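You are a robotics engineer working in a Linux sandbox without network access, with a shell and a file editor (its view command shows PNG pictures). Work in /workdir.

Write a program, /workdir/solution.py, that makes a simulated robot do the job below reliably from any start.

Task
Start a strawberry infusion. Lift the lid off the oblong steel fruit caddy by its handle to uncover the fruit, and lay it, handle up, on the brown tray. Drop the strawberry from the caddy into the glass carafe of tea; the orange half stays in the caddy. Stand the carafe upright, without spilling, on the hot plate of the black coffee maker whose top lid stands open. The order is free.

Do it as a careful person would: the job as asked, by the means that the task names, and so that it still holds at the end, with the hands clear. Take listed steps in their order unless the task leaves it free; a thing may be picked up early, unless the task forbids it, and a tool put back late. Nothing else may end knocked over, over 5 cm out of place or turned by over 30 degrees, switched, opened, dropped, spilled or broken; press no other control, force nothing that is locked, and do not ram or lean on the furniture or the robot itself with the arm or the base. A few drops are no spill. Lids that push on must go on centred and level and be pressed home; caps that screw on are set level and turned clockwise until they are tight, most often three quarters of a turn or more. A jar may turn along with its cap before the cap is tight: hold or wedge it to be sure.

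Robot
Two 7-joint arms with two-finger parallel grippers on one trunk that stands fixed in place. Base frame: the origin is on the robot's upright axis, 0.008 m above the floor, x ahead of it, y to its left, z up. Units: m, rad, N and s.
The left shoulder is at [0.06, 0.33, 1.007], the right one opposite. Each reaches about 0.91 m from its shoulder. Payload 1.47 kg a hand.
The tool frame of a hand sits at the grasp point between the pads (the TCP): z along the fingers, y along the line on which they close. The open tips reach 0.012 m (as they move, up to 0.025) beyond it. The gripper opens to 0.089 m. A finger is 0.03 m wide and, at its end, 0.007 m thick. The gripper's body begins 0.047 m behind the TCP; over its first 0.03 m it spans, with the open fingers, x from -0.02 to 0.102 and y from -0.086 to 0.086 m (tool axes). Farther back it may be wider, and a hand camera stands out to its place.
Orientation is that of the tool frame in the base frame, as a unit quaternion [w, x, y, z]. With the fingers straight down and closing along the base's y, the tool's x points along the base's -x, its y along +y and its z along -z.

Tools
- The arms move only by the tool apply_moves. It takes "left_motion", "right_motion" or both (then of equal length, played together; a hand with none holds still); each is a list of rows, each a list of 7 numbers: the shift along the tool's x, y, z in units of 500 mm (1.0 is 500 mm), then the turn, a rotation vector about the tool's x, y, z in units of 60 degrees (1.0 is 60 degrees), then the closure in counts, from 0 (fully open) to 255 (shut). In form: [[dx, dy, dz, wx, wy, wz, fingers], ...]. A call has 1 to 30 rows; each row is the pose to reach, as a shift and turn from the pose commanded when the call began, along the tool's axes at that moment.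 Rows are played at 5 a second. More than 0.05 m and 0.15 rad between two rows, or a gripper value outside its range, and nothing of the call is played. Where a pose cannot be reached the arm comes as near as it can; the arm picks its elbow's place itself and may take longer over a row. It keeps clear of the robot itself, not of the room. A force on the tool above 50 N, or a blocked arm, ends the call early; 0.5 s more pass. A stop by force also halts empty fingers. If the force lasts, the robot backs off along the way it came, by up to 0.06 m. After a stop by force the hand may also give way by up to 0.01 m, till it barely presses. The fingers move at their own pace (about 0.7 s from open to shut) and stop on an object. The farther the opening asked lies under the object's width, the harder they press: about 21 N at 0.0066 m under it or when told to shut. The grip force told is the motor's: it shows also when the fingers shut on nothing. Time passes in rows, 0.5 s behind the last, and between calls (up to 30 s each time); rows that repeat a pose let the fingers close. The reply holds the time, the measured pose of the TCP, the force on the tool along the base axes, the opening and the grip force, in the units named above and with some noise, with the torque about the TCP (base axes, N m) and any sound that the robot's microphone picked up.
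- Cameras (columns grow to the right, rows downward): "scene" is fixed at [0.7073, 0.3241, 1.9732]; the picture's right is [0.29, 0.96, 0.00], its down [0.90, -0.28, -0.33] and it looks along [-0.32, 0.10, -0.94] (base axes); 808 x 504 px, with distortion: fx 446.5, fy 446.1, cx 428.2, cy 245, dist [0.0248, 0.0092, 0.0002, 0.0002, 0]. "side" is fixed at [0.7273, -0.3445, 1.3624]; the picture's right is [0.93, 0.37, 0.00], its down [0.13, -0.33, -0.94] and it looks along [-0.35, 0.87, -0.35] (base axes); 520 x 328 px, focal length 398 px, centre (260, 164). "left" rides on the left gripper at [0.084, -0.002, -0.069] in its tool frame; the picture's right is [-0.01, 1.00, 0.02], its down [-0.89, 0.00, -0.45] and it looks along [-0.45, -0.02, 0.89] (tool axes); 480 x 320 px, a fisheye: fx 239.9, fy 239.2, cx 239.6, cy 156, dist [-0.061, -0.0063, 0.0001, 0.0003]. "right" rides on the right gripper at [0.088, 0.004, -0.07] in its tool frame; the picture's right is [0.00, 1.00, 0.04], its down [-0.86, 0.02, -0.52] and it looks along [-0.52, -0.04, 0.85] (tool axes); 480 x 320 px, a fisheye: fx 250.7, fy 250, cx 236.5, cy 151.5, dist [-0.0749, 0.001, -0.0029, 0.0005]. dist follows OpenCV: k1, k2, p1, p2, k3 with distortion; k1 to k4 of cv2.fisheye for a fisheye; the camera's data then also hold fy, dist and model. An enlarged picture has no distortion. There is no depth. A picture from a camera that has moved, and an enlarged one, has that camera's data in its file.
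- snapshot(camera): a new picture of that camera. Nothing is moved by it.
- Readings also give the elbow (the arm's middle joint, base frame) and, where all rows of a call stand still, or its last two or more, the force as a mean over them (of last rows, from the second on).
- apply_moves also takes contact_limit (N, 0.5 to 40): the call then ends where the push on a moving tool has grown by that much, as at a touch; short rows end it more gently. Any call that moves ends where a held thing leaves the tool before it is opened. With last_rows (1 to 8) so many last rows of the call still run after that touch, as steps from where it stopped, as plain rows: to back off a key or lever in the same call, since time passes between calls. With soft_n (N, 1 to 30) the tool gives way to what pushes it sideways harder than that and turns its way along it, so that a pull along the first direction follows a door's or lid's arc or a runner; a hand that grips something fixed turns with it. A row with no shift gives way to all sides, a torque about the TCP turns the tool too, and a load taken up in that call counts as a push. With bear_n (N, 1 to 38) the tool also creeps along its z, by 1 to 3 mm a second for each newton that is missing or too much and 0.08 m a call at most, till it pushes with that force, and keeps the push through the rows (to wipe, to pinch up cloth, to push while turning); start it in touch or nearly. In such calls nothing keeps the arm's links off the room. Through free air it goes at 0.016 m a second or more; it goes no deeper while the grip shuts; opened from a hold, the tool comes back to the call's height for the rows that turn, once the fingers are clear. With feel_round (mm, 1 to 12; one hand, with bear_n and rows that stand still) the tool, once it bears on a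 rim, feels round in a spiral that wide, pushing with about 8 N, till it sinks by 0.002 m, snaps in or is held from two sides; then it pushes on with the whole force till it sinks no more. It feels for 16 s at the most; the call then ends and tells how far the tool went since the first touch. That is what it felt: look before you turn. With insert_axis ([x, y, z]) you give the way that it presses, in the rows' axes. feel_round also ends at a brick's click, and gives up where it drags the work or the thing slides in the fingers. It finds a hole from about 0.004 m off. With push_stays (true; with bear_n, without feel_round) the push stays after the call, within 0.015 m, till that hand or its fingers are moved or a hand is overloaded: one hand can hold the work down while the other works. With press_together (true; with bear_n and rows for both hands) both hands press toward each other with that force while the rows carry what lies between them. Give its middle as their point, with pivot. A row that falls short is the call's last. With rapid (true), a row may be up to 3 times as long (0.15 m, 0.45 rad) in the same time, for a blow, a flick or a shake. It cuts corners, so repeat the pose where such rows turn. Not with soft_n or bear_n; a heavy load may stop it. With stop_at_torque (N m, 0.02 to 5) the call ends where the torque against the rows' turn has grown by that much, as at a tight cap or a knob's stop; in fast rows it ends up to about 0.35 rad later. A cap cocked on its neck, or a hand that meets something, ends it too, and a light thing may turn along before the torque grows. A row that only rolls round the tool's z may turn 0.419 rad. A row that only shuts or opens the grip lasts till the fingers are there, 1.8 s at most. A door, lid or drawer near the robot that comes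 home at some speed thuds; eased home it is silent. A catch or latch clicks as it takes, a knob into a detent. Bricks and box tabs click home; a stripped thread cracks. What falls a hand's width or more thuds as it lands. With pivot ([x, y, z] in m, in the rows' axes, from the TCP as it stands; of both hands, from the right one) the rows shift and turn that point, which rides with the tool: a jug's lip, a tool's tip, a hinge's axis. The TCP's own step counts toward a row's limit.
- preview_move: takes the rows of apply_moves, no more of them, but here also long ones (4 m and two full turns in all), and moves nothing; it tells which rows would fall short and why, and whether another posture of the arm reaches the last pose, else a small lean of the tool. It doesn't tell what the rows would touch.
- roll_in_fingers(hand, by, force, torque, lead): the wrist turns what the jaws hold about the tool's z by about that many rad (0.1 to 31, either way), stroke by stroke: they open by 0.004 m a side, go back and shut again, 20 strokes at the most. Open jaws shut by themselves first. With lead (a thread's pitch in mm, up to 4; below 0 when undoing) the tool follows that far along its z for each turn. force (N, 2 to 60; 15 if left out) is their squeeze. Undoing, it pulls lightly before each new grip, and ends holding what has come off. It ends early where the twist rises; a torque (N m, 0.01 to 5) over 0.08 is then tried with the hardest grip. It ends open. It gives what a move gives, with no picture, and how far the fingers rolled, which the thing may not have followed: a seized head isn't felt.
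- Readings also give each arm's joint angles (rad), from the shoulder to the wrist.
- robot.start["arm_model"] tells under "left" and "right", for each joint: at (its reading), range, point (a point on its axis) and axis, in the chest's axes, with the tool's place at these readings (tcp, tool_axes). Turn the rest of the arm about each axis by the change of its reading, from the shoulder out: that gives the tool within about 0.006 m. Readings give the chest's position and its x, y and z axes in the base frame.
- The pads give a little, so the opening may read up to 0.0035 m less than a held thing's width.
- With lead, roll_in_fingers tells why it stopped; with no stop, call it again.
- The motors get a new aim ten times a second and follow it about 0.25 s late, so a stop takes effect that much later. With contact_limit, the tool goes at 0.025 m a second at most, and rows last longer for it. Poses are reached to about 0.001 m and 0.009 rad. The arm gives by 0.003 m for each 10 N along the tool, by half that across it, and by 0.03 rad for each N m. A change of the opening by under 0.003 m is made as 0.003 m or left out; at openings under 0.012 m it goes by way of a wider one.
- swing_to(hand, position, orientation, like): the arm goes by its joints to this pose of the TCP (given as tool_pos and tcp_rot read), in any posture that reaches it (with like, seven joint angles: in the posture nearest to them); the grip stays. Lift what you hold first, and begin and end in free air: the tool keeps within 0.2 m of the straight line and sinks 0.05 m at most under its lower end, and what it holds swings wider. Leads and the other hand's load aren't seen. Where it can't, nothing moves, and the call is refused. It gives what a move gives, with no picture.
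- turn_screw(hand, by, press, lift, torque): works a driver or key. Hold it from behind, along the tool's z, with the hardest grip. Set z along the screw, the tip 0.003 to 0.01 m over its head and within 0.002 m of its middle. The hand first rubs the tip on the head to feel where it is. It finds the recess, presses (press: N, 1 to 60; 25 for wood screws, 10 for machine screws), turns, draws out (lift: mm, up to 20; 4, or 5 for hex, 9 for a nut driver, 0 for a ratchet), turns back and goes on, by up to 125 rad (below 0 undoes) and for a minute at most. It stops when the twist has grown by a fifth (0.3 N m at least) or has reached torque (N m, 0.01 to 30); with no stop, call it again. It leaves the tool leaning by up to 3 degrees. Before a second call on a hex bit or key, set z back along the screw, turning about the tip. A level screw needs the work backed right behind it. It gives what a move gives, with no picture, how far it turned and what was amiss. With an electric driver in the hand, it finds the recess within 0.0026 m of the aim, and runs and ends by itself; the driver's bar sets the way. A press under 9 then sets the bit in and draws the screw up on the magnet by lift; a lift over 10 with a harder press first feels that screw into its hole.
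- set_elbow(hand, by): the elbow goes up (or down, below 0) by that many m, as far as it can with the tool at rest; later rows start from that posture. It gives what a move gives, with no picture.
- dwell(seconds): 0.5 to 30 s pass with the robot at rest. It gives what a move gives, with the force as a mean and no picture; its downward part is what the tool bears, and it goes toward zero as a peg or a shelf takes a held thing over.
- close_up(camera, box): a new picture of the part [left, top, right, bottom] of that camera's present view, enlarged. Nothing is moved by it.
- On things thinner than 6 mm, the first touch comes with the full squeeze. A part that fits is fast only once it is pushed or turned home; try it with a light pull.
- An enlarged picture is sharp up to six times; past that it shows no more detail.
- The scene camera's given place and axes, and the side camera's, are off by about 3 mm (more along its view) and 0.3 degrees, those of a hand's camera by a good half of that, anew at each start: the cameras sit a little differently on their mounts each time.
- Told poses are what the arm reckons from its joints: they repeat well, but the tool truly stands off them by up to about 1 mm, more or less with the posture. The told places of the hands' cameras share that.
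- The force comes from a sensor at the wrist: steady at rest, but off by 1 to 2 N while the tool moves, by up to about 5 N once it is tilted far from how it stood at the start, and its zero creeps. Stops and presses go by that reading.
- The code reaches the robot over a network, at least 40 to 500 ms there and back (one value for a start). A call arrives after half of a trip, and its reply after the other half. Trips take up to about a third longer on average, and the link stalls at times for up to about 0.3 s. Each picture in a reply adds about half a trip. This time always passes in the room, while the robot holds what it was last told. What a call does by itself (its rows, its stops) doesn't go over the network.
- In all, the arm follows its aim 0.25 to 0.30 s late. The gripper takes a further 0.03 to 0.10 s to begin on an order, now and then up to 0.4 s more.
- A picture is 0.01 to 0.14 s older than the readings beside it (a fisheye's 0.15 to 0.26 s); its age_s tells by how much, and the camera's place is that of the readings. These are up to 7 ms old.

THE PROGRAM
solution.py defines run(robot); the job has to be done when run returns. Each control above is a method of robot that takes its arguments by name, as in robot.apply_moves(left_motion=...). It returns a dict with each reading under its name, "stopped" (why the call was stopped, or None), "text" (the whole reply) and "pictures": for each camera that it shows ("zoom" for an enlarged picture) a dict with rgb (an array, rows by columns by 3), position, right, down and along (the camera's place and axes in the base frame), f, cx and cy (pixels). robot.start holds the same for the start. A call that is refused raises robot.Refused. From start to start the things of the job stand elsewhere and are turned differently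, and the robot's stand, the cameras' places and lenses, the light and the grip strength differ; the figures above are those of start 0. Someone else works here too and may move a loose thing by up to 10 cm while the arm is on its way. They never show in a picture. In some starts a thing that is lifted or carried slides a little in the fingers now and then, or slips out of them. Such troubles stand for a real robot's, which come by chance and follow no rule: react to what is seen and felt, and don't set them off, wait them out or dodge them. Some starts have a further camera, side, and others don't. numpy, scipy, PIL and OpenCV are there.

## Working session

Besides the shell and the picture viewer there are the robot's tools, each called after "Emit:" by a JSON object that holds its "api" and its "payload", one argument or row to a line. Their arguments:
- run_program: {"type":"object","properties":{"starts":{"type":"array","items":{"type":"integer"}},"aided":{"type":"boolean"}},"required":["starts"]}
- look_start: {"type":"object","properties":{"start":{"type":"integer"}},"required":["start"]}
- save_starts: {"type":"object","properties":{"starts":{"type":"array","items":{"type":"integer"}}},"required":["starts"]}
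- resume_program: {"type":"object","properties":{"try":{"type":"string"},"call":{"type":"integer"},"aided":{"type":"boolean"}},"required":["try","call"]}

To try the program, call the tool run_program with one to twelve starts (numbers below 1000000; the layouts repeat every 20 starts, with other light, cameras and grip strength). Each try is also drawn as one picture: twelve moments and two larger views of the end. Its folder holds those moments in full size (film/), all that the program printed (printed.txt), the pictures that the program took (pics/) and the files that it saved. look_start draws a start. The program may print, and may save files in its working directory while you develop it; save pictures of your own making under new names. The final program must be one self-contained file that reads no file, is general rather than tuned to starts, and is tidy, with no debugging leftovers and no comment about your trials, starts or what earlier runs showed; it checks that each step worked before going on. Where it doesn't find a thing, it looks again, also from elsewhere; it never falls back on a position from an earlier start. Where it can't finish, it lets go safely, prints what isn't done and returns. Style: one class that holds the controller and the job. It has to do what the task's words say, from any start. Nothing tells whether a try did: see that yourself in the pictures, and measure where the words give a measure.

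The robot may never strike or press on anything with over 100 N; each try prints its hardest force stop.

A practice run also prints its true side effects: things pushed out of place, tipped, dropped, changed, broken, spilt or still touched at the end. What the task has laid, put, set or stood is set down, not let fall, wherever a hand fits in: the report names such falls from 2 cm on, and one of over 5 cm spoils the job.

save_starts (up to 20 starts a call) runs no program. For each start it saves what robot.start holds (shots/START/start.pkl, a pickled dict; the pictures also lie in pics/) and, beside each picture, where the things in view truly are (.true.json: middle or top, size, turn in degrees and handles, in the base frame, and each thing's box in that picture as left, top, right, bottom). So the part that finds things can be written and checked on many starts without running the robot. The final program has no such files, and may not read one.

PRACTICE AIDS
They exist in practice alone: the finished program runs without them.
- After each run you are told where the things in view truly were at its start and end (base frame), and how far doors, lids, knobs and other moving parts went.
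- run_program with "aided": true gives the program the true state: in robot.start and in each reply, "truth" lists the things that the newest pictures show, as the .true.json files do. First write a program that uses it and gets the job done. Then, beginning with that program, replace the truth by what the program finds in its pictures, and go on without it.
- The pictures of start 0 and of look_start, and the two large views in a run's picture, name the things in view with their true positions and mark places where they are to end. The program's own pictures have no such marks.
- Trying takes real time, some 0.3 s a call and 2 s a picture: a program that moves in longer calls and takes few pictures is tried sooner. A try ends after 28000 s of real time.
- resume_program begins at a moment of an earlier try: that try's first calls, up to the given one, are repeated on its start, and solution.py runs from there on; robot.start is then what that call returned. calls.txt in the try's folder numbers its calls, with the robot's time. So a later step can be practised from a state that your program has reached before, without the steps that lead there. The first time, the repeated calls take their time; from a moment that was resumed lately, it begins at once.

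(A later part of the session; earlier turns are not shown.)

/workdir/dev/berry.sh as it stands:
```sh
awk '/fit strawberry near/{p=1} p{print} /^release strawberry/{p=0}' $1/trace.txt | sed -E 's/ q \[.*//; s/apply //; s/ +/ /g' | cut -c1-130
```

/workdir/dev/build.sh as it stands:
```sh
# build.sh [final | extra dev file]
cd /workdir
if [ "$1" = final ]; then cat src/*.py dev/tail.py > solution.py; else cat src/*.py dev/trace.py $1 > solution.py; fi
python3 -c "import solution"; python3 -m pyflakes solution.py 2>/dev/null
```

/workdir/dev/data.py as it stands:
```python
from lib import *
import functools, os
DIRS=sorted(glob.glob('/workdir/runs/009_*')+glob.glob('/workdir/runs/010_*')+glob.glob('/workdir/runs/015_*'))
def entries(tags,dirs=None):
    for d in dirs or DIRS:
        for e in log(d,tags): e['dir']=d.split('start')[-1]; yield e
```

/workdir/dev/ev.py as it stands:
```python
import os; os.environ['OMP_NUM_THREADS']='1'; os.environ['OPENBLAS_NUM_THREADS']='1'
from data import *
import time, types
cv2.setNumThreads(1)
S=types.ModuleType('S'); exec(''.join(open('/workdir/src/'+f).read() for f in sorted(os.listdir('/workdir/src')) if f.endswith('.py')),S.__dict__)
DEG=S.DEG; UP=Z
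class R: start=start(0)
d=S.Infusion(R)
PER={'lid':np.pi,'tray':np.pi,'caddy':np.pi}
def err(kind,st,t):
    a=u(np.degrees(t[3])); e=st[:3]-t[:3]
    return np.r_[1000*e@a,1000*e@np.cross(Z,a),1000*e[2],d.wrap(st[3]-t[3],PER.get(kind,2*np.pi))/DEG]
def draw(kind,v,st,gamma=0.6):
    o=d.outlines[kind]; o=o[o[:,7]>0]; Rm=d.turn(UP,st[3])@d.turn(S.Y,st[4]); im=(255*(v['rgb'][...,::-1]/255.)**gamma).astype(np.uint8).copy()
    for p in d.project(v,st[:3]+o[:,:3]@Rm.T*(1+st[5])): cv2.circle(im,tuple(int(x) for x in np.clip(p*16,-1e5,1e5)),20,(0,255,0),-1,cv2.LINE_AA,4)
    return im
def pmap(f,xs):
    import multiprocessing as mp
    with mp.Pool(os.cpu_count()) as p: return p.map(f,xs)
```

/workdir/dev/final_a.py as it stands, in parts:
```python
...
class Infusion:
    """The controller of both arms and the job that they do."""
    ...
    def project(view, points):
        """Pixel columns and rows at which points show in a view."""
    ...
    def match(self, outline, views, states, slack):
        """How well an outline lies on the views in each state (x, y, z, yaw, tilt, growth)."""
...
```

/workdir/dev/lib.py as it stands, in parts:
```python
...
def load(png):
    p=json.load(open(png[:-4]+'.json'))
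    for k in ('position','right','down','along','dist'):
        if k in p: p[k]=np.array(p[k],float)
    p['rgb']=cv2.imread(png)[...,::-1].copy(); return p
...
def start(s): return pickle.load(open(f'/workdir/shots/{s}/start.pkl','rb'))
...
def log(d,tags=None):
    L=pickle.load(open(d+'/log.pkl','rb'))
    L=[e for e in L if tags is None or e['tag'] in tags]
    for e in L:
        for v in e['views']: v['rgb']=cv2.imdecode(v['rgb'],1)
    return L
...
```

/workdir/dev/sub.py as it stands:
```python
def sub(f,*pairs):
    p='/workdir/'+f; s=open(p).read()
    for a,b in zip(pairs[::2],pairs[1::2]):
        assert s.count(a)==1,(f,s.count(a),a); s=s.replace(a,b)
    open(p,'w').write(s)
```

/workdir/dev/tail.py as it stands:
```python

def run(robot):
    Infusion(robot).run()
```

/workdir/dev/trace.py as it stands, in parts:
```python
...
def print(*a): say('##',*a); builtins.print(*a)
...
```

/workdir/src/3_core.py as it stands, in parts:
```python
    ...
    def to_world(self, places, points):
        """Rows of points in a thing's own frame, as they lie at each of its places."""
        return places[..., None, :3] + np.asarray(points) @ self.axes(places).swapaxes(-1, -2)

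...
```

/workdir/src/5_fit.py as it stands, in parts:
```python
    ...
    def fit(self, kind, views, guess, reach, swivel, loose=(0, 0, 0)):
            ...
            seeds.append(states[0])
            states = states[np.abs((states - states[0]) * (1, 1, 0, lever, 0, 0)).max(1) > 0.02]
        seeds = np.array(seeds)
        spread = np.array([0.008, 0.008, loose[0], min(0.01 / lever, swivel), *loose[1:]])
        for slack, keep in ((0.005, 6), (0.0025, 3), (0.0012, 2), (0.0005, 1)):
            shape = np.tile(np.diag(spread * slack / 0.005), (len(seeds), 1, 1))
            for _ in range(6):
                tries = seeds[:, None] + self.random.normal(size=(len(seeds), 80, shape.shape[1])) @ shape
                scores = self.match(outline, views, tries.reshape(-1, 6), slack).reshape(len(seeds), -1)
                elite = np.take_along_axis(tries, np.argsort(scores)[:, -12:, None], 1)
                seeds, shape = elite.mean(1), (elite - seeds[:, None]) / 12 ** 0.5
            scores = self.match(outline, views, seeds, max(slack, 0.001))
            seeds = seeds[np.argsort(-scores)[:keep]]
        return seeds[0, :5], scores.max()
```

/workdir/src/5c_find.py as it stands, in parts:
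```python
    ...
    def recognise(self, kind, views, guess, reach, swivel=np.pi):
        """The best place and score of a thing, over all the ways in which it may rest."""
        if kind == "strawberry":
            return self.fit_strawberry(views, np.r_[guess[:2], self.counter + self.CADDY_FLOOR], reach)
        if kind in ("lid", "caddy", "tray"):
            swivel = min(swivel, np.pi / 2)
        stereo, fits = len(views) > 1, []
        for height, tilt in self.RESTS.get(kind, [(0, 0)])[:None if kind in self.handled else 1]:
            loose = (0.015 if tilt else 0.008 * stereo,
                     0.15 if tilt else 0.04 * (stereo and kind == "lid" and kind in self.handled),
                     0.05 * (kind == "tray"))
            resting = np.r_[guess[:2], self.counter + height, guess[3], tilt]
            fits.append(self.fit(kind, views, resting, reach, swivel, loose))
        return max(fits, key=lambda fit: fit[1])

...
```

```bash
cd /workdir && sed -n 1,70p runs/045_start102/trace.txt | cut -c1-190; cat dev/t_kin.py | head -80
```

```text
  .3.7 swing l 0 [0.172 0.608 1.258] F [0.1, 0.2, -0.1] gap 0.0887 0.0 q [-1.21 -0.38  0.01  1.55  0.    1.97 -0.  ] dq 0.02
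  .7.3 swing r 0 [ 0.259 -0.555  1.257] F [0.3, -0.1, -0.6] gap 0.0887 0.1 q [-0.81 -0.38 -0.03  1.55 -0.01  1.97  0.01] dq 0.04
fit maker scene [ 0.887  0.274  0.86  -0.122  0.   ] score 1.04 err [-2.2  2.6 -7.   2. ]
fit carafe scene [0.662 0.204 0.86  1.195 0.   ] score 0.84 err [ 0.6  2.  -7.   0.5]
fit lid scene [ 0.635 -0.101  0.96   0.08   0.   ] score 0.76 err [-7.7 -4.4 -6.   0.6]
fit tray scene [ 0.913 -0.133  0.86   0.058  0.   ] score 0.74 err [-1.4  4.7 -7.   0.3]
fit shut maker scene [0.834 0.152 0.86  0.276 0.   ] score 0.16 err None
fit shut maker scene [ 0.876  0.503  0.86  -0.119  0.   ] score 0.60 err None
plan to look closely 2.26 8
  .15.6 swing l 0 [0.457 0.539 1.225] F [0.2, -0.1, 0.0] gap 0.0887 0.1 q [-0.56 -0.03  0.08  1.33 -0.02  1.76  0.54] dq 0.08
  .17.2 swing l 0 [0.63  0.201 1.155] F [0.0, 0.1, 0.1] gap 0.0887 0.0 q [ 0.23  0.32  0.03  1.13 -0.06  1.54  1.1 ] dq 0.03
fit fingers close [ 0.    -0.002 -0.002  0.001  0.   ] score 0.72 err None
  .21.3 swing l 0 [0.583 0.126 1.12 ] F [-0.1, 0.0, -0.1] gap 0.0887 0.0 q [ 0.55  0.16  0.07  1.56 -0.65  1.38  1.59] dq 0.07
fit fingers close [ 0.    -0.002 -0.002  0.003  0.   ] score 0.70 err None
fit carafe close [0.662 0.2   0.869 1.184 0.   ] score 0.89 err [-2.5 -0.   1.9 -0.2]
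plan to look closely 2.62 8
  .26.9 swing l 0 [0.681 0.318 1.184] F [0.0, 0.0, -0.2] gap 0.0887 0.1 q [ 0.18 -0.06 -0.16  1.89  0.06  0.46  0.92] dq 0.17
fit fingers close [ 0.    -0.002 -0.002  0.001  0.   ] score 0.67 err None
  .31.2 swing l 0 [0.656 0.239 1.118] F [0.1, 0.0, 0.3] gap 0.0887 0.1 q [ 0.23 -0.03  0.    1.93 -0.65  0.65  1.69] dq 0.09
  .32.8 swing l 0 [0.648 0.182 1.123] F [-0.3, -0.1, -0.2] gap 0.0887 0.2 q [ 0.33  0.    0.13  1.97 -1.35  0.84  2.44] dq 0.13
fit fingers close [ 0.    -0.002 -0.002  0.001  0.   ] score 0.66 err None
fit maker close [ 0.889  0.269  0.868 -0.148  0.   ] score 1.06 err [ 0.2 -1.6  1.1  0.5]
fit maker scene [ 0.889  0.269  0.868 -0.124  0.   ] score 0.97 err [ 0.6 -1.8  1.1  1.9]
  .39.4 swing l 0 [0.436 0.624 1.204] F [-0.3, 0.3, 0.1] gap 0.0887 0.1 q [-0.4  -0.19  0.04  1.76 -0.68  1.41  1.23] dq 0.03
  .42.4 swing l 0 [0.173 0.608 1.256] F [-0.1, 0.0, -0.2] gap 0.0887 0.0 q [-1.2  -0.38  0.01  1.55  0.01  1.97 -0.01] dq 0.02
fit tray scene [ 0.907 -0.031  0.868  1.593  0.   ] score 0.77 err [ -2.1 107.2   1.1  88.3]
plan to look closely 2.22 12
  .44.0 swing r 0 [ 0.479 -0.418  1.217] F [-0.2, -0.1, -1.0] gap 0.0887 0.1 q [-0.11 -0.22 -0.01  1.6  -0.15  1.59  0.13] dq 0.01
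  .46.6 swing r 0 [ 0.539 -0.081  1.173] F [0.0, 0.3, -0.3] gap 0.0887 0.0 q [ 0.52 -0.05  0.07  1.64 -0.29  1.21  0.24] dq 0.08
fit fingers close [ 0.002  0.002 -0.003  0.009  0.   ] score 0.63 err None
  .53.0 swing r 0 [ 0.541 -0.185  1.156] F [-0.1, 0.3, -0.1] gap 0.0887 0.1 q [ 0.16 -0.3  -0.    2.04  0.49  0.92 -0.43] dq 0.01
fit fingers close [ 0.002  0.002 -0.003  0.005  0.   ] score 0.64 err None
fit lid close [ 0.641 -0.094  0.965  0.07   0.   ] score 0.86 err [-0.5  2.4 -0.8 -0. ]
plan to take the lid to the tray inf 0
## Trouble: there is no clear way to take the lid to the tray.
  .62.4 swing r 0 [ 0.258 -0.554  1.258] F [-0.4, -0.3, -0.4] gap 0.0887 0.0 q [-0.82 -0.39 -0.02  1.55 -0.    1.97  0.01] dq 0.03
fit tray scene [ 0.914 -0.133  0.868  0.058  0.   ] score 0.74 err [-1.1  4.7  1.1  0.3]
plan to look closely 2.22 10
  .67.3 swing r 0 [ 0.562 -0.103  1.187] F [-0.2, -0.1, -0.4] gap 0.0887 0.0 q [ 0.32  0.03  0.14  1.49 -0.08  1.29 -0.47] dq 0.14
fit fingers close [ 0.002  0.001 -0.003  0.005  0.   ] score 0.65 err None
  .108.5 swing r 0 [ 0.568 -0.206  1.156] F [-0.1, 0.3, 0.0] gap 0.0887 0.1 q [ 0.13 -0.14 -0.11  1.85  0.64  1.14 -1.11] dq 0.12
fit fingers close [ 0.002  0.001 -0.003  0.003  0.   ] score 0.65 err None
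fit lid close [ 0.641 -0.094  0.965  0.07   0.   ] score 0.87 err [-0.5  2.2 -0.8  0. ]
plan to take the lid to the tray 1.19 229
  .116.5 apply r 1 [ 0.568 -0.206  1.156] F [-0.1, 0.1, -0.1] gap 0.0255 0.1 q [ 0.13 -0.14 -0.11  1.85  0.64  1.14 -1.11] 
  .119.8 swing r 0 [ 0.601 -0.097  1.047] F [-0.4, -0.2, -0.7] gap 0.0255 0.1 q [ 0.25 -0.02  0.19  2.09 -0.52  0.48 -0.8 ] dq 0.19
fit lid near [ 0.643 -0.096  0.965  0.074  0.   ] score 0.60 err [ 1.3 -0.5 -0.8  0.2]
fit lid near [ 0.643 -0.097  0.965  0.075  0.   ] score 0.60 err [ 1.2 -1.  -0.8  0.3]
  .128.1 apply r 14 [ 0.635 -0.094  1.005] F [-0.5, 0.0, 0.0] gap 0.0255 0.1 q [ 0.25  0.13  0.17  2.02 -0.63  0.4  -0.72] 
feel 0.0000
  .130.8 apply r 1 [ 0.635 -0.095  1.005] F [0.1, -0.3, 0.3] gap 0.0075 22.0 q [ 0.25  0.13  0.17  2.02 -0.63  0.4  -0.72] 
carry from lid gap 0.0075 grip 22.0 tcp [-7.   1.8 39.1] tilt 0 z 99 off [-187. -401.]
  .133.1 apply r 7 [ 0.638 -0.149  1.028] F [0.0, -0.3, -2.3] gap 0.0075 21.6 q [ 0.16  0.05  0.15  2.09 -0.46  0.37 -0.94] 
carry from lid gap 0.0075 grip 21.6 tcp [-6.4  1.8 41.6] tilt 1 z 119 off [-175. -455.]
  .140.0 apply r 26 [ 0.877 -0.135  0.935] F [-0.4, -0.1, -2.4] gap 0.0075 22.1 q [ 0.19  1.04  0.14  0.84 -0.39  0.62 -1.17] 
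set_down lid gap 0.0075 grip 22.1 tcp [-6.9  1.8 41.3] tilt 0 z 27 off [  59. -403.]
sag 2.1 lid gap 0.0075 grip 22.4 tcp [-6.9  2.3 41.3] tilt 0 z 27 off [  59. -404.]
  .145.2 apply r 16 [ 0.877 -0.135  0.915] F [0.0, 0.1, 0.3] gap 0.0075 22.0 q [ 0.19  1.05  0.13  0.88 -0.41  0.56 -1.14] 
  STOP stopped in row 14 (right hand): the force on the tool changed by as much as
sag -0.5 lid gap 0.0075 grip 21.7 tcp [-6.4  2.3 40. ] tilt 0 z 8 off [  58. -404.]
release lid gap 0.0075 grip 21.7 tcp [-6.4  2.3 40. ] tilt 0 z 8 off [  58. -404.]
  .148.5 apply r 1 [ 0.876 -0.135  0.914] F [0.0, 0.2, 0.2] gap 0.0258 0.0 q [ 0.19  1.05  0.13  0.88 -0.4   0.57 -1.15] 
  .150.5 apply r 6 [ 0.842 -0.137  0.957] F [-0.4, 0.1, -0.5] gap 0.0258 0.0 q [ 0.18  0.82  0.13  1.16 -0.42  0.52 -1.1 ] 
  .153.6 apply r 8 [ 0.769 -0.141  1.164] F [-0.1, -0.4, 0.2] gap 0.0258 0.0 q [ 0.16  0.47  0.21  1.14 -0.33  0.9  -1.2 ] 
  .155.3 swing r 0 [ 0.467 -0.471  1.282] F [-0.6, 0.5, -0.4] gap 0.0258 0.0 q [-0.25 -0.24 -0.02  1.48 -0.1   1.57 -0.63] dq 0.02
  .157.1 swing r 0 [ 0.113 -0.389  1.257] F [-0.3, 0.2, 0.2] gap 0.0258 0.1 q [-0.86 -0.95  0.    1.8   0.    2.28 -0.02] dq 0.02
  .159.4 apply r 8 [ 0.259 -0.555  1.256] F [0.1, 0.5, 0.1] gap 0.0258 0.0 q [-0.83 -0.38 -0.01  1.55 -0.    1.97  0.  ] 
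fit tray scene [ 0.914 -0.133  0.868  0.058  0.   ] score 0.73 err [-1.1  4.7  1.1  0.3]
plan to look closely 3.55 85
  .162.4 apply r 2 [ 0.233 -0.525  1.256] F [0.1, 0.6, 0.7] gap 0.0258 0.2 q [-0.83 -0.5  -0.01  1.64 -0.    2.    0.  ] 
from ev import *
import io, contextlib
class Fake(S.Infusion):
    def __init__(s,n):
        class R:
            start=start(n%20)
            class Refused(Exception): pass
        s.q={h:np.array(R.start[h+'_joint angles']) for h in s.HANDS}; super().__init__(R); s.random=np.random.default_rng(n); T=truth(n%20); rg=np.random.default_rng(n)
        s.T={k:np.r_[true(T,k),0] for k in ('maker','lid','tray','carafe')}
        s.T['caddy']=s.T['lid']-(0,0,.1,0,0)
        sg=rg.choice([-1,1])
        s.T['strawberry']=s.beside(s.T['caddy'],rg.uniform(-.02,.02),sg*rg.uniform(.04,.095))+(0,0,.005,rg.uniform(-.1,.1),0); s.T['orange']=s.beside(s.T['caddy'],0,-sg*.07)+(0,0,.005,0,0)
        far=np.sign(s.to_local(s.T['maker'],s.T['tray'][:3])[1]); s.shut=s.beside(s.T['maker'],-.04,-far*.225)
        s.q={h:np.array(R.start[h+'_joint angles']) for h in s.HANDS}; s.sw=[]; s.fail=0; s.inn=False
    def joints(s,h): return s.q[h]
    def pose(s,h): p,R,_,_=s.chain(h,s.q[h][None]); return p[0],S.Rotation.from_matrix(R[0]).as_matrix()
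    def call(s,c,**k):
        if c=='swing_to':
            h=k['hand']; L=np.linspace(s.q[h],k['like'],25); keep=s.places,s.fixtures
            s.places=s.T; s.fixtures=[('shut maker',s.shut)]; c=s.arm_clearance(h,L,s.opening[h]); s.places,s.fixtures=keep
            p=s.chain(h,L)[0]
            s.sw.append((len(s.places),np.linalg.norm(p[0]-p[-1]),c[8:17].min(),np.linalg.norm(p-np.linspace(p[0],p[-1],25),axis=1).max())); s.q[h]=np.array(k['like'])
        return {'stopped':None}
    def travel(s,*a):
        r=super().travel(*a); s.fail+=not r; return r
    def rest(s,h):
        super().rest(h)
        if h not in s.resting: print('NOREST',h)
    def move(s,h,way,**k):
        s.resting.discard(h)
        way=list(way)
        if len(way): s.q[h]=s.posture(h,way[-1][0][None],way[-1][1][None])[0][0]
        return True
    def picture(s,*a): return None
    def calibrate(s,h): pass
    def recognise(s,k,*a): return s.T[k].copy(),1
    def fit(s,k,v,g,*a):
        if k=='shut maker': return s.shut,float(s.apart(g,s.shut)<.1)
        return g,1
    def fit_orange(s,*a): return s.T['orange'],1
    def strawberry_in_tea(s,v): return 1
    def in_reach(s,*a): return True
    def steady_force(s,h): return np.zeros(3)
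    def holding(s): return True
    def check_carafe(s): pass
    def pinch(s,h): pass
    def feel_to(s,h,p,R,speed=0.02):
        s.move(h,[(p-(0.016*R[:,2] if speed<.01 else 0),R)]); return 0
    def set_down(s):
        p,R=s.pose(s.load.hand); s.move(s.load.hand,[(np.r_[p[:2],s.load.height],R)])
    def nudge_strawberry(s,h):
        y=s.to_local(s.T['caddy'],s.T['strawberry'][:3]); R0=s.pose(h)[1]; r=super().nudge_strawberry(h); k=lambda R:round(s.wrap(s.T['caddy'][3]-np.arctan2(R[1,0],R[0,0]),np.pi)/DEG)
        print('N' if r else 'G',(1000*y[:2]).round(),k(R0),'side',round(np.arcsin(R0[2,1])/DEG),k(s.pose(h)[1]) if r else '')
        if r: s.T['strawberry'][:2]=s.beside(s.T['caddy'],y[0],np.sign(y[1])*.047)[:2]
        return r
    def release(s):
        k=s.load.kind; super().release(); s.T[k]=s.places[k].copy()
def one(n):
    f=Fake(n); o=io.StringIO(); t=time.process_time()
    with contextlib.redirect_stdout(o): f.run()
    w=np.array(f.sw); i=w[:,0]==0; lg=(w[:,1]>.25)&~i
    return '%d swings %d (init %d, room %.3f) travel fails %d long room %.3f stray %.3f cpu %.0f %s'%(n,len(w),i.sum(),w[i,2].min(),f.fail,w[lg,2].min(),w[:,3].max(),time.process_time()-t,o.getvalue().replace('\n',' ').replace('The infusion is started.','ok'))
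if __name__=='__main__':
    for x in pmap(one,range(int(sys.argv[1]),int(sys.argv[2]))): print(x)
```

```bash
cd /workdir && sh dev/berry.sh runs/045_start101 | head -90; cat dev/e11.py
```

```text
fit strawberry near [ 0.615 -0.069 0.867 -0.064 0. ] score 0.86 err [ 2.8 -0.3 0.9 4.3]
 .222.6 l 25 [ 0.607 -0.07 0.928] F [-0.6, 0.3, 0.1] gap 0.0483 0.1
feel 0.0000
 .229.8 l 28 [ 0.613 -0.068 0.893] F [-0.5, 0.1, 0.5] gap 0.0483 0.2
 STOP stopped in row 25 (left hand): the force on the tool changed by as much as 
 .233.0 l 6 [ 0.613 -0.068 0.893] F [-0.5, 0.4, 0.7] gap 0.0483 0.0
 STOP stopped in row 4 (left hand): the force on the tool changed by as much as w
 .236.0 l 6 [ 0.614 -0.069 0.893] F [-0.6, 0.4, 0.9] gap 0.0483 0.1
 STOP stopped in row 4 (left hand): the force on the tool changed by as much as w
 .239.0 l 6 [ 0.614 -0.069 0.893] F [-0.6, 0.5, 0.8] gap 0.0483 0.0
 STOP stopped in row 4 (left hand): the force on the tool changed by as much as w
feel 0.0086
 .241.5 l 1 [ 0.613 -0.069 0.896] F [-0.9, 0.0, 0.0] gap 0.0483 0.0
askew -12
pinch strawberry gap 0.0483 grip 0.0 tcp [ 1.4 -0.7 30.2] tilt 0 z 4 off [-221. -327.]
 .245.0 l 1 [ 0.613 -0.069 0.897] F [-0.6, -0.7, 2.0] gap 0.0248 13.3
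 .245.8 l 3 [ 0.614 -0.068 0.897] F [-0.5, 0.0, 0.0] gap 0.0292 0.0
 STOP stopped in row 1 (left hand): the held thing left the tool; the commanded p
 .246.9 l 1 [ 0.614 -0.068 0.896] F [-0.7, 0.1, 0.0] gap 0.0292 0.1
 .248.2 l 1 [ 0.614 -0.069 0.896] F [-0.6, 0.0, 0.0] gap 0.0481 0.0
 .249.5 l 1 [ 0.614 -0.069 0.896] F [-0.7, -0.2, -0.3] gap 0.0265 1.4
 .251.0 l 3 [ 0.613 -0.069 0.901] F [-0.7, 0.1, -0.2] gap 0.0265 1.2
 .252.4 l 3 [ 0.613 -0.069 0.896] F [-0.6, 0.2, -0.3] gap 0.0265 1.4
 .253.7 l 1 [ 0.613 -0.069 0.896] F [-0.6, 0.2, 0.1] gap 0.0483 0.1
 .255.5 l 1 [ 0.613 -0.069 0.896] F [-0.7, 0.2, -0.2] gap 0.0336 0.6
 .256.3 l 3 [ 0.613 -0.069 0.896] F [-0.6, 0.1, 0.1] gap 0.0239 0.6
 STOP stopped in row 1 (left hand): the held thing left the tool; the commanded p
 .257.5 l 1 [ 0.613 -0.068 0.896] F [-0.7, 0.2, -0.2] gap 0.0239 1.0
 .258.8 l 1 [ 0.613 -0.069 0.896] F [-0.5, -0.1, -0.2] gap 0.0481 0.1
release strawberry gap 0.0481 grip 0.1 tcp [ 2.1 -1. 30.3] tilt 1 z 4 off [-222. -327.]
fit strawberry near [ 0.614 -0.069 0.867 -0.125 0. ] score 0.71 err [ 2.9 -0.2 1.1 0.9]
 .312.1 l 25 [ 0.606 -0.07 0.928] F [-0.9, 0.2, 0.1] gap 0.0477 0.1
feel 0.0000
 .319.5 l 28 [ 0.612 -0.069 0.894] F [-0.9, 0.8, 0.7] gap 0.0477 0.1
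 STOP stopped in row 26 (left hand): the force on the tool changed by as much as 
 .322.8 l 6 [ 0.612 -0.069 0.894] F [-0.6, 0.4, 0.5] gap 0.0477 0.0
 STOP stopped in row 4 (left hand): the force on the tool changed by as much as w
 .325.8 l 6 [ 0.612 -0.069 0.894] F [-0.9, 0.8, 0.7] gap 0.0477 0.0
 STOP stopped in row 4 (left hand): the force on the tool changed by as much as w
 .328.6 l 6 [ 0.613 -0.069 0.893] F [-1.0, 0.4, 0.9] gap 0.0477 0.1
 STOP stopped in row 3 (left hand): the force on the tool changed by as much as w
feel 0.0081
 .331.1 l 1 [ 0.613 -0.069 0.896] F [-1.1, 0.3, 0.1] gap 0.0477 0.0
askew -12
pinch strawberry gap 0.0477 grip 0.0 tcp [ 1.2 -0.8 30.2] tilt 1 z 4 off [-222. -327.]
 .333.8 l 1 [ 0.612 -0.069 0.896] F [-0.9, 0.4, 0.0] gap 0.0288 0.2
 .335.2 l 3 [ 0.612 -0.069 0.902] F [-1.1, 0.1, 0.1] gap 0.0288 0.0
 .336.7 l 3 [ 0.612 -0.069 0.896] F [-1.0, 0.3, 0.2] gap 0.0288 0.1
 .338.2 l 1 [ 0.612 -0.069 0.896] F [-0.8, 0.3, 0.4] gap 0.0477 0.0
 .339.7 l 1 [ 0.612 -0.069 0.896] F [-0.9, 0.0, 0.3] gap 0.0269 0.0
 .341.1 l 3 [ 0.612 -0.07 0.901] F [-0.9, 0.2, 0.1] gap 0.0269 0.0
 .342.6 l 3 [ 0.612 -0.068 0.896] F [-1.1, 0.5, 0.2] gap 0.0269 0.0
 .343.9 l 1 [ 0.612 -0.068 0.896] F [-1.0, 0.4, 0.3] gap 0.0477 0.1
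 .345.3 l 1 [ 0.612 -0.069 0.896] F [-0.8, 0.3, 0.4] gap 0.0239 1.1
 .346.8 l 3 [ 0.612 -0.069 0.901] F [-0.9, 0.3, -0.1] gap 0.0239 0.6
 .348.3 l 3 [ 0.612 -0.07 0.897] F [-1.0, -0.1, 0.0] gap 0.0239 0.4
 .349.6 l 1 [ 0.612 -0.07 0.896] F [-1.0, 0.1, 0.3] gap 0.0481 0.2
release strawberry gap 0.0481 grip 0.2 tcp [ 2. 0.7 30.5] tilt 1 z 4 off [-223. -330.]
fit strawberry near [ 0.613 -0.07 0.867 -0.121 0. ] score 0.70 err [3.4 0.5 1.1 1.1]
 .404.0 l 26 [ 0.606 -0.072 0.929] F [-1.0, 0.6, 0.6] gap 0.0481 0.1
feel 0.0000
 .411.5 l 28 [ 0.612 -0.07 0.893] F [-1.1, 0.9, 1.3] gap 0.0481 0.1
 STOP stopped in row 26 (left hand): the force on the tool changed by as much as 
 .414.4 l 6 [ 0.612 -0.07 0.893] F [-1.0, 1.1, 1.6] gap 0.0481 0.0
 STOP stopped in row 4 (left hand): the force on the tool changed by as much as w
 .417.6 l 5 [ 0.612 -0.071 0.893] F [-1.2, 0.9, 1.1] gap 0.0481 0.1
 STOP stopped in row 4 (left hand): the force on the tool changed by as much as w
 .420.6 l 6 [ 0.612 -0.07 0.893] F [-1.2, 1.1, 1.1] gap 0.0481 0.1
 STOP stopped in row 4 (left hand): the force on the tool changed by as much as w
feel 0.0084
 .423.1 l 1 [ 0.611 -0.071 0.895] F [-1.0, 0.5, 0.2] gap 0.0481 0.2
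askew -11
pinch strawberry gap 0.0481 grip 0.0 tcp [ 1.2 -0.2 30.2] tilt 1 z 4 off [-223. -330.]
 .425.8 l 1 [ 0.611 -0.07 0.896] F [-1.2, 0.4, 0.5] gap 0.0292 0.0
 .427.2 l 3 [ 0.611 -0.07 0.901] F [-1.1, 0.6, 0.2] gap 0.0292 0.1
 .428.7 l 3 [ 0.611 -0.07 0.897] F [-1.2, 0.4, 0.5] gap 0.0292 0.1
 .430.0 l 1 [ 0.611 -0.07 0.897] F [-1.1, 0.6, 0.4] gap 0.0481 0.0
 .431.2 l 1 [ 0.611 -0.07 0.897] F [-0.9, 0.4, 0.4] gap 0.026 0.0
 .432.7 l 3 [ 0.611 -0.07 0.901] F [-0.9, 0.4, 0.4] gap 0.026 0.1
 .434.1 l 3 [ 0.611 -0.071 0.895] F [-1.2, 0.4, 0.2] gap 0.026 0.0
 .435.4 l 1 [ 0.611 -0.071 0.895] F [-1.1, 0.6, 0.3] gap 0.0481 0.1
 .436.7 l 1 [ 0.611 -0.071 0.895] F [-1.0, 0.6, 0.2] gap 0.0244 0.5
 .438.1 l 3 [ 0.612 -0.07 0.902] F [-1.0, 0.3, 0.5] gap 0.0239 0.0
 .439.8 l 3 [ 0.611 -0.07 0.896] F [-0.8, 0.4, 0.7] gap 0.0239 0.4
 .441.1 l 1 [ 0.611 -0.07 0.896] F [-1.1, 0.5, 0.6] gap 0.0481 0.0
release strawberry gap 0.0481 grip 0.0 tcp [ 0.9 1.1 30.2] tilt 1 z 4 off [-222. -330.]
fit strawberry near [ 0.613 -0.071 0.867 -0.041 0. ] score 0.71 err [ 3.1 -0.3 1.2 0.6]
 .492.8 l 26 [ 0.605 -0.073 0.928] F [-1.1, 0.5, 0.5] gap 0.0483 0.0
feel 0.0000
 .500.5 l 28 [ 0.613 -0.072 0.893] F [-1.5, 1.1, 1.3] gap 0.0483 0.1
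import numpy as np
from scipy.spatial.transform import Rotation as Ro
class H:
    def __init__(s,robot):
        s.r=robot; s.h=min(('left','right'),key=lambda h:robot.start[h+'_tool_pos'][2]); s.l=robot.start; s.p0,s.R0=s.pose(); s.c=172
    def pose(s):
        w,x,y,z=s.l[s.h+'_tcp_rot']; return np.array(s.l[s.h+'_tool_pos']),Ro.from_quat([x,y,z,w]).as_matrix()
    def mv(s,rows,**k): s.t=s.l['time_s']; s.l=s.r.apply_moves(**{s.h+'_motion':rows},**k); return s.l
    def row(s,dx=0,dy=0,up=0,yaw=0,c=117):
        p,R=s.pose(); Z=Ro.from_rotvec([0,0,np.radians(yaw)]).as_matrix(); m=s.p0+.015*s.R0[:,2]
        P=m+Z@(s.p0-m)+s.R0@[dx/1e3,dy/1e3,0]+[0,0,up/1e3]
        return [*((P-p)@R*2).tolist(),*(Ro.from_matrix(R.T@Z@s.R0).as_rotvec()/np.radians(60)).tolist(),int(c)]
    def go(s,**k):
        r=np.array(s.row(**k)); s.mv([[0]*6+[117]]+[[*(r[:6]*f).tolist(),117] for f in (.2,.4,.6,.8,1)]); print('\n',k,end=' ')
    def say(s):
        r=s.l; print('%.1f/%.1f'%(1e3*r[s.h+'_finger_gap'],r[s.h+'_gripper_force'])+'S'*bool(r['stopped'])+('(%.1fs)'%(r['time_s']-s.t))*(r['time_s']-s.t>1.65),end=' ')
    def check(s):
        s.say(); f=s.l[s.h+'_gripper_force']
        if f>9 or f<2:
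            s.t=s.l['time_s']; s.l=s.r.dwell(seconds=.5); f=s.l[s.h+'_gripper_force']; print('>',end=''); s.say()
            if f<2: s.c+=10 if f<1 else 6; print('DENT',s.c,end=' ')
    def close(s,n=1):
        for i in range(n): s.mv([[0]*6+[s.c]]); s.check(); s.mv([[0]*6+[117]])
    def where(s,tag):
        p,R=s.pose(); print('\n',tag,'%.0fs'%s.l['time_s'],end=' '); s.t=s.l['time_s']; s.say()
        print(*[((1e3*(np.array(t['centre'])-p)@R).round(1).tolist(),t['yaw'],t['tilt']) for t in s.l.get('truth') or [] if t['name']=='strawberry'],end='')
    def line(s,n,**k):
        r=np.array(s.row(**k)); s.mv([[*(r[:6]*(i+1)/n).tolist(),s.c] for i in range(n)]); s.where(k)
    def wait(s,t): s.l=s.r.dwell(seconds=t); s.where('wait')
def run(robot):
    h=H(robot)
```

```bash
cd /workdir && cat dev/ev.py; sh dev/build.sh; cat > dev/t_tray1.py <<'E'
from ev import *
import pickle
L=pickle.load(open('/workdir/runs/045_start102/log.pkl','rb'))
class R: start=start(2)
s=S.Infusion(R)
ims=[]
for e in L:
    if e['tag'].startswith('tray'):
        v=dict(e['views'][0]); v['rgb']=cv2.imdecode(v['rgb'],1)
        im=cv2.resize(v['rgb'],None,fx=3,fy=3,interpolation=cv2.INTER_CUBIC)
        px=s.project(v,s.to_world(e['place'],s.outlines['tray'][:,:3]))
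        for p in px: cv2.circle(im,tuple(((p+.5)*3).astype(int).tolist()),1,(0,255,0),-1)
        c=((s.project(v,np.array([.9,-.1,.87]))+.5)*3).astype(int)
        ims.append(im[c[1]-350:c[1]+350,c[0]-400:c[0]+450]); print(e['score'],e['err'])
cv2.imwrite('/tmp/m.png',np.hstack(ims[:2])[...,::-1])
E
cd dev && python3 t_tray1.py
```

```text
import os; os.environ['OMP_NUM_THREADS']='1'; os.environ['OPENBLAS_NUM_THREADS']='1'
from data import *
import time, types
cv2.setNumThreads(1)
S=types.ModuleType('S'); exec(''.join(open('/workdir/src/'+f).read() for f in sorted(os.listdir('/workdir/src')) if f.endswith('.py')),S.__dict__)
DEG=S.DEG; UP=Z
class R: start=start(0)
d=S.Infusion(R)
PER={'lid':np.pi,'tray':np.pi,'caddy':np.pi}
def err(kind,st,t):
    a=u(np.degrees(t[3])); e=st[:3]-t[:3]
    return np.r_[1000*e@a,1000*e@np.cross(Z,a),1000*e[2],d.wrap(st[3]-t[3],PER.get(kind,2*np.pi))/DEG]
def draw(kind,v,st,gamma=0.6):
    o=d.outlines[kind]; o=o[o[:,7]>0]; Rm=d.turn(UP,st[3])@d.turn(S.Y,st[4]); im=(255*(v['rgb'][...,::-1]/255.)**gamma).astype(np.uint8).copy()
    for p in d.project(v,st[:3]+o[:,:3]@Rm.T*(1+st[5])): cv2.circle(im,tuple(int(x) for x in np.clip(p*16,-1e5,1e5)),20,(0,255,0),-1,cv2.LINE_AA,4)
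    return im
def pmap(f,xs):
    import multiprocessing as mp
    with mp.Pool(os.cpu_count()) as p: return p.map(f,xs)
0.7396188870459067 [-1.4  4.7 -7.   0.3]
0.7703176636857741 [ -2.1 107.2   1.1  88.3]
0.7412998250427566 [-1.1  4.7  1.1  0.3]
0.7306583821976966 [-1.1  4.7  1.1  0.3]Traceback (most recent call last):
  File "/workdir/dev/t_tray1.py", line 15, in <module>
    cv2.imwrite('/tmp/m.png',np.hstack(ims[:2])[...,::-1])
                             ~~~~~~~~~^^^^^^^^^
    return _nx.concatenate(arrs, 1, dtype=dtype, casting=casting)
           ~~~~~~~~~~~~~~~^^^^^^^^^^^^^^^^^^^^^^^^^^^^^^^^^^^^^^^
ValueError: all the input array dimensions except for the concatenation axis must match exactly, but along dimension 0, the array at index 0 has size 585 and the array at index 1 has size 584
```

View /tmp/m.png

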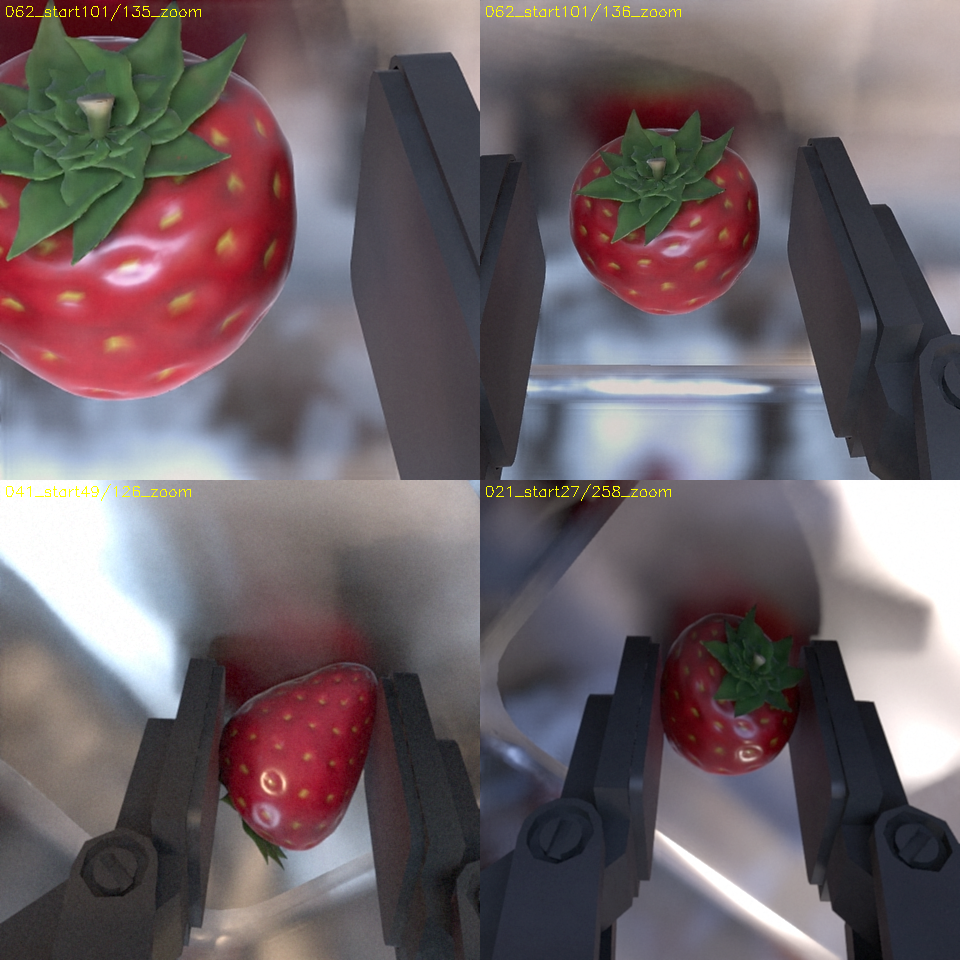

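```bash
cd /workdir/dev && sed -i 's/np.hstack(ims\[:2\])/np.hstack([i[:580] for i in ims[:2]])/' t_tray1.py && python3 t_tray1.py
```

```text
0.7396188870459067 [-1.4  4.7 -7.   0.3]
0.7703176636857741 [ -2.1 107.2   1.1  88.3]
0.7412998250427566 [-1.1  4.7  1.1  0.3]
0.7306583821976966 [-1.1  4.7  1.1  0.3]
```

View /tmp/m.png

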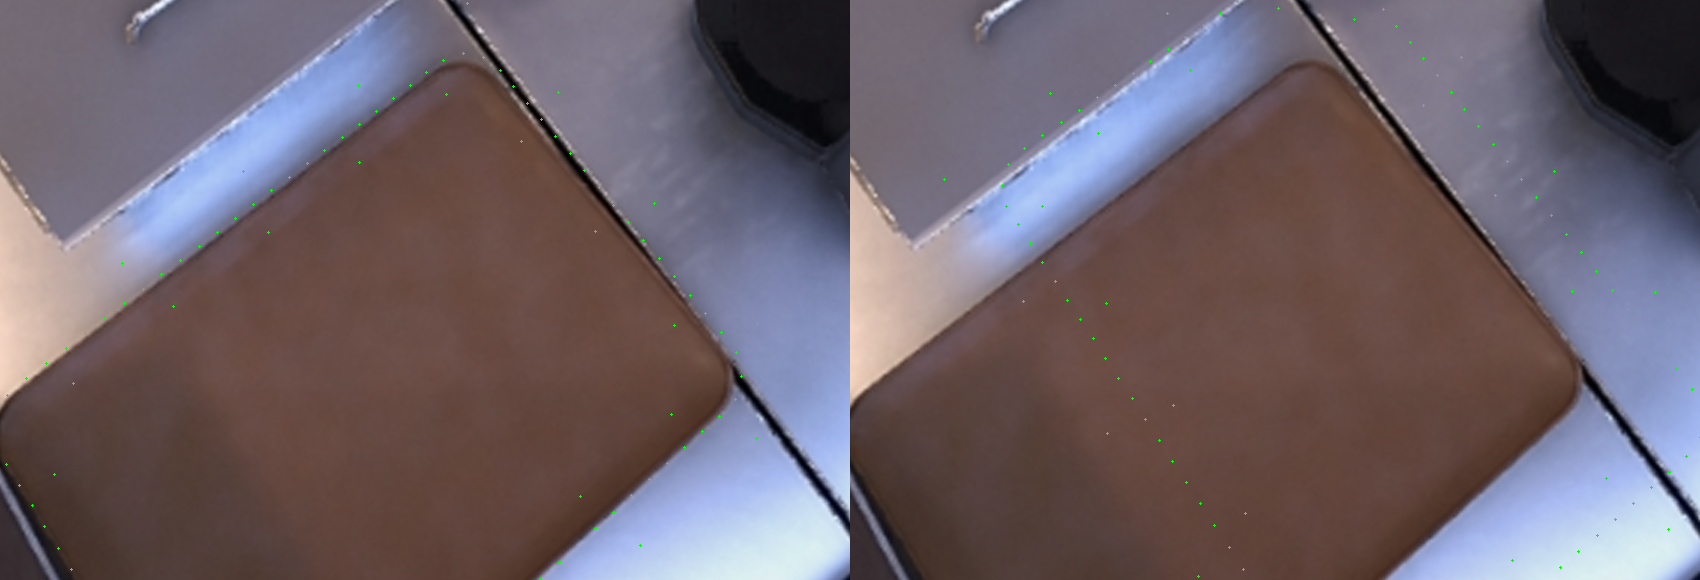

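```bash
cd /workdir/dev && cat > t_tray2.py <<'E'
from ev import *
import pickle
L=pickle.load(open('/workdir/runs/045_start102/log.pkl','rb'))
class R: start=start(2)
s=S.Infusion(R)
ims=[]
for e in L:
    if e['tag'].startswith('tray'):
        v=dict(e['views'][0]); v['rgb']=cv2.imdecode(v['rgb'],1)
        o=s.outlines['tray']
        gs=np.arange(-.6,.3,.01)
        sc=s.match(o,[v],np.array([np.r_[e['place'],g] for g in gs]),0.001)
        print(e['score'],e['err'],gs[sc.argmax()],sc.max())
E
python3 t_tray2.py; grep -h "fit tray" ../runs/0[234]*/trace.txt | awk -F'score' '{print $2}' | sort | uniq | head -30; ls t_*
```

```text
0.7396188870459067 [-1.4  4.7 -7.   0.3] -0.009999999999999454 0.7265879881965472
0.7703176636857741 [ -2.1 107.2   1.1  88.3] -0.2899999999999997 0.741265347599233
0.7412998250427566 [-1.1  4.7  1.1  0.3] -0.019999999999999463 0.7402311557216696
0.7306583821976966 [-1.1  4.7  1.1  0.3] -0.019999999999999463 0.7296438790712583
 0.65 err [-4.9 -2.9  0.8 -0.5]
 0.69 err None
 0.69 err [-4.4 -2.2  9.   0.6]
 0.69 err [-5.5  4.3  4.7  0.6]
 0.69 err [-5.5  4.3  5.7  0.6]
 0.71 err None
 0.72 err None
 0.73 err None
 0.73 err [-1.1  4.7  1.1  0.3]
 0.74 err [-1.1  4.7  1.1  0.3]
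 0.74 err [-1.4  4.7 -7.   0.3]
 0.77 err None
 0.77 err [ -2.1 107.2   1.1  88.3]
 0.78 err [-2.8 -3.3  1.7  0.4]
 0.78 err [-6.2  1.9  0.7 -0.1]
 0.78 err [10.3  5.3 -2.  -0.1]
 0.79 err [ 0.3  1.7 -1.   0.4]
 0.79 err [ 0.8 -4.5 10.  -0.8]
 0.79 err [-5.2 -2.9  0.8 -0.4]
 0.80 err [ 9.2  7.  10.   0.3]
 0.80 err [-1.3 -0.5  1.5  0.7]
 0.80 err [-1.3 -0.6  1.5  0.7]
 0.80 err [-2.5 -5.8  5.   0.7]
 0.80 err [-3.4 -3.2 -1.   0.3]
 0.80 err [-4.7 -2.9  0.7 -0.3]
 0.80 err [-5.8 -5.9  0.1 -0.7]
 0.80 err [-5.8 -6.2  0.1 -0.8]
 0.81 err None
 0.81 err [-0.8  5.6  3.6 -0.2]
 0.81 err [-3.  -2.8 -7.  -0.2]
t_b49.py
t_berry.py
t_cal.py
t_cal2.py
t_col.py
t_false.py
t_hand.py
t_handle.py
t_k9.py
t_kin.py
t_lay.py
t_one.py
t_pick.py
t_plan.py
t_rand.py
t_refit.py
t_scene.py
t_still.py
t_sw.py
t_tea.py
t_thr.py
t_tray1.py
t_tray2.py
t_wid.py
t_yaw.py
```

```bash
cd /workdir/dev && cat data.py | head -40; python3 - <<'E'
from sub import sub
sub('src/5_fit.py','''                scores = self.match(outline, views, tries.reshape(-1, 6), slack).reshape(len(seeds), -1)
''','''                tries[..., 5] = np.clip(tries[..., 5], -loose[2], loose[2])
                scores = self.match(outline, views, tries.reshape(-1, 6), slack).reshape(len(seeds), -1)
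''')
sub('src/5c_find.py','0.05 * (kind == "tray")','0.06 * (kind == "tray")')
E
cat > t_tray3.py <<'E'
from ev import *
import pickle,glob
def one(f):
    try: L=pickle.load(open(f,'rb'))
    except Exception: return ''
    out=[]
    class R: start=start(2)
    s=S.Infusion(R)
    for e in L:
        if e.get('tag','').startswith('tray') and 'serving tray' in e['T']:
            v=dict(e['views'][0]); v['rgb']=cv2.imdecode(v['rgb'],1) if v['rgb'].ndim<3 else v['rgb']
            t=e['T']['serving tray']; T=np.r_[t['centre'][:2],t['foot_top_z'][0],np.radians(t['yaw']-90)]
            s.counter=e['counter']; mid=v['position']+v['along']*((s.counter-v['position'][2])/v['along'][2])
            for k in range(4 if '102' in f else 1):
                p,sc=s.recognise('tray',[v],np.r_[mid,0,0],.65); x=err('tray',p,T)
                out.append('%.2f(%d,%d,%d)'%(sc,x[0],x[1],x[3]))
            sz=t['size']
    return f.split('/')[-2]+' '+str(sz)+' '+' '.join(out) if out else ''
for x in pmap(one,sorted(glob.glob('/workdir/runs/0[34]*/log.pkl'))):
    if x: print(x)
E
time python3 t_tray3.py
```

```text
from lib import *
import functools, os
DIRS=sorted(glob.glob('/workdir/runs/009_*')+glob.glob('/workdir/runs/010_*')+glob.glob('/workdir/runs/015_*'))
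def entries(tags,dirs=None):
    for d in dirs or DIRS:
        for e in log(d,tags): e['dir']=d.split('start')[-1]; yield e
032_start21 [0.405, 0.289, 0.017] 0.93(0,13,0) 0.94(-1,5,0) 1.14(-1,5,0) 0.92(-2,5,0)
032_start25 [0.441, 0.315, 0.019] 0.91(-8,-11,0) 0.90(-2,0,0) 0.72(-2,0,0) 0.89(-2,0,0)
032_start28 [0.426, 0.304, 0.018] 0.95(-5,4,0) 0.95(-3,-3,0) 0.78(-2,-3,0) 0.92(-3,-3,0)
032_start36 [0.409, 0.292, 0.018] 0.81(-7,1,0) 0.81(-4,-2,0) 0.65(-4,-2,0) 0.79(-5,-2,0)
037_start26 [0.443, 0.316, 0.019] 0.82(0,2,0) 0.83(1,-3,0) 0.84(1,-3,0)
037_start33 [0.398, 0.285, 0.017] 0.79(0,-4,0) 0.80(-5,-6,0) 0.80(-5,-5,0)
037_start36 [0.409, 0.292, 0.018] 0.81(-7,1,0) 0.81(-4,-2,0) 0.80(-4,-2,0)
037_start49 [0.409, 0.292, 0.018] 0.92(-9,7,0) 0.92(-1,-1,0) 0.90(-2,-1,0)
044_start27 [0.44, 0.314, 0.019] 0.87(1,-3,0) 0.88(-2,-5,0) 0.88(-2,-5,0) 0.88(-2,-5,0) 0.90(-2,-5,0)
044_start31 [0.451, 0.322, 0.019] 0.69(7,-2,0) 0.74(0,1,0) 0.74(0,1,0)
044_start34 [0.392, 0.28, 0.017] 0.97(0,5,0) 0.94(-7,6,0) 0.94(-7,6,0)
044_start42 [0.414, 0.296, 0.018] 0.81(-3,-2,0) 0.81(0,5,0) 0.82(0,5,0)
044_start49 [0.409, 0.292, 0.018] 0.92(-9,7,0) 0.92(-2,0,0) 0.90(-2,0,0)
045_start100 [0.427, 0.305, 0.018] 0.69(-4,-2,0) 0.69(-5,4,0) 0.69(-5,4,0)
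045_start101 [0.405, 0.289, 0.017] 0.78(10,5,0) 0.78(-6,1,0) 0.78(-6,1,0)
045_start102 [0.414, 0.296, 0.018] 0.74(-1,4,0) 0.74(-1,4,0) 0.74(-1,4,0) 0.74(-1,4,0) 0.74(-1,4,0) 0.74(-1,4,0) 0.74(-1,4,0) 0.74(-1,4,0) 0.74(-1,4,0) 0.74(-1,4,0) 0.74(-1,4,0) 0.74(-1,4,0) 0.73(-1,4,0) 0.73(-1,4,0) 0.73(-1,4,0) 0.73(-1,4,0)
045_start103 [0.421, 0.3, 0.018] 1.00(-4,-3,0) 1.01(-3,-7,0) 1.01(-2,-7,0)
045_start104 [0.42, 0.3, 0.018] 0.82(-9,-1,0) 0.82(-2,2,0) 0.84(-2,2,0)
045_start105 [0.441, 0.315, 0.019] 0.89(-1,4,0) 0.89(-1,2,0) 0.90(-1,2,0)
045_start106 [0.443, 0.316, 0.019] 0.80(-2,-5,0) 0.80(-1,0,0) 0.80(-1,0,0)
045_start109 [0.409, 0.292, 0.018] 0.80(9,7,0) 0.80(-3,-3,0) 0.79(0,1,0)
045_start110 [0.395, 0.282, 0.017] 0.83(-3,-3,0) 0.83(-4,0,0) 0.83(-4,0,0)
real	0m51.012s
user	1m31.286s
sys	0m1.529s
```

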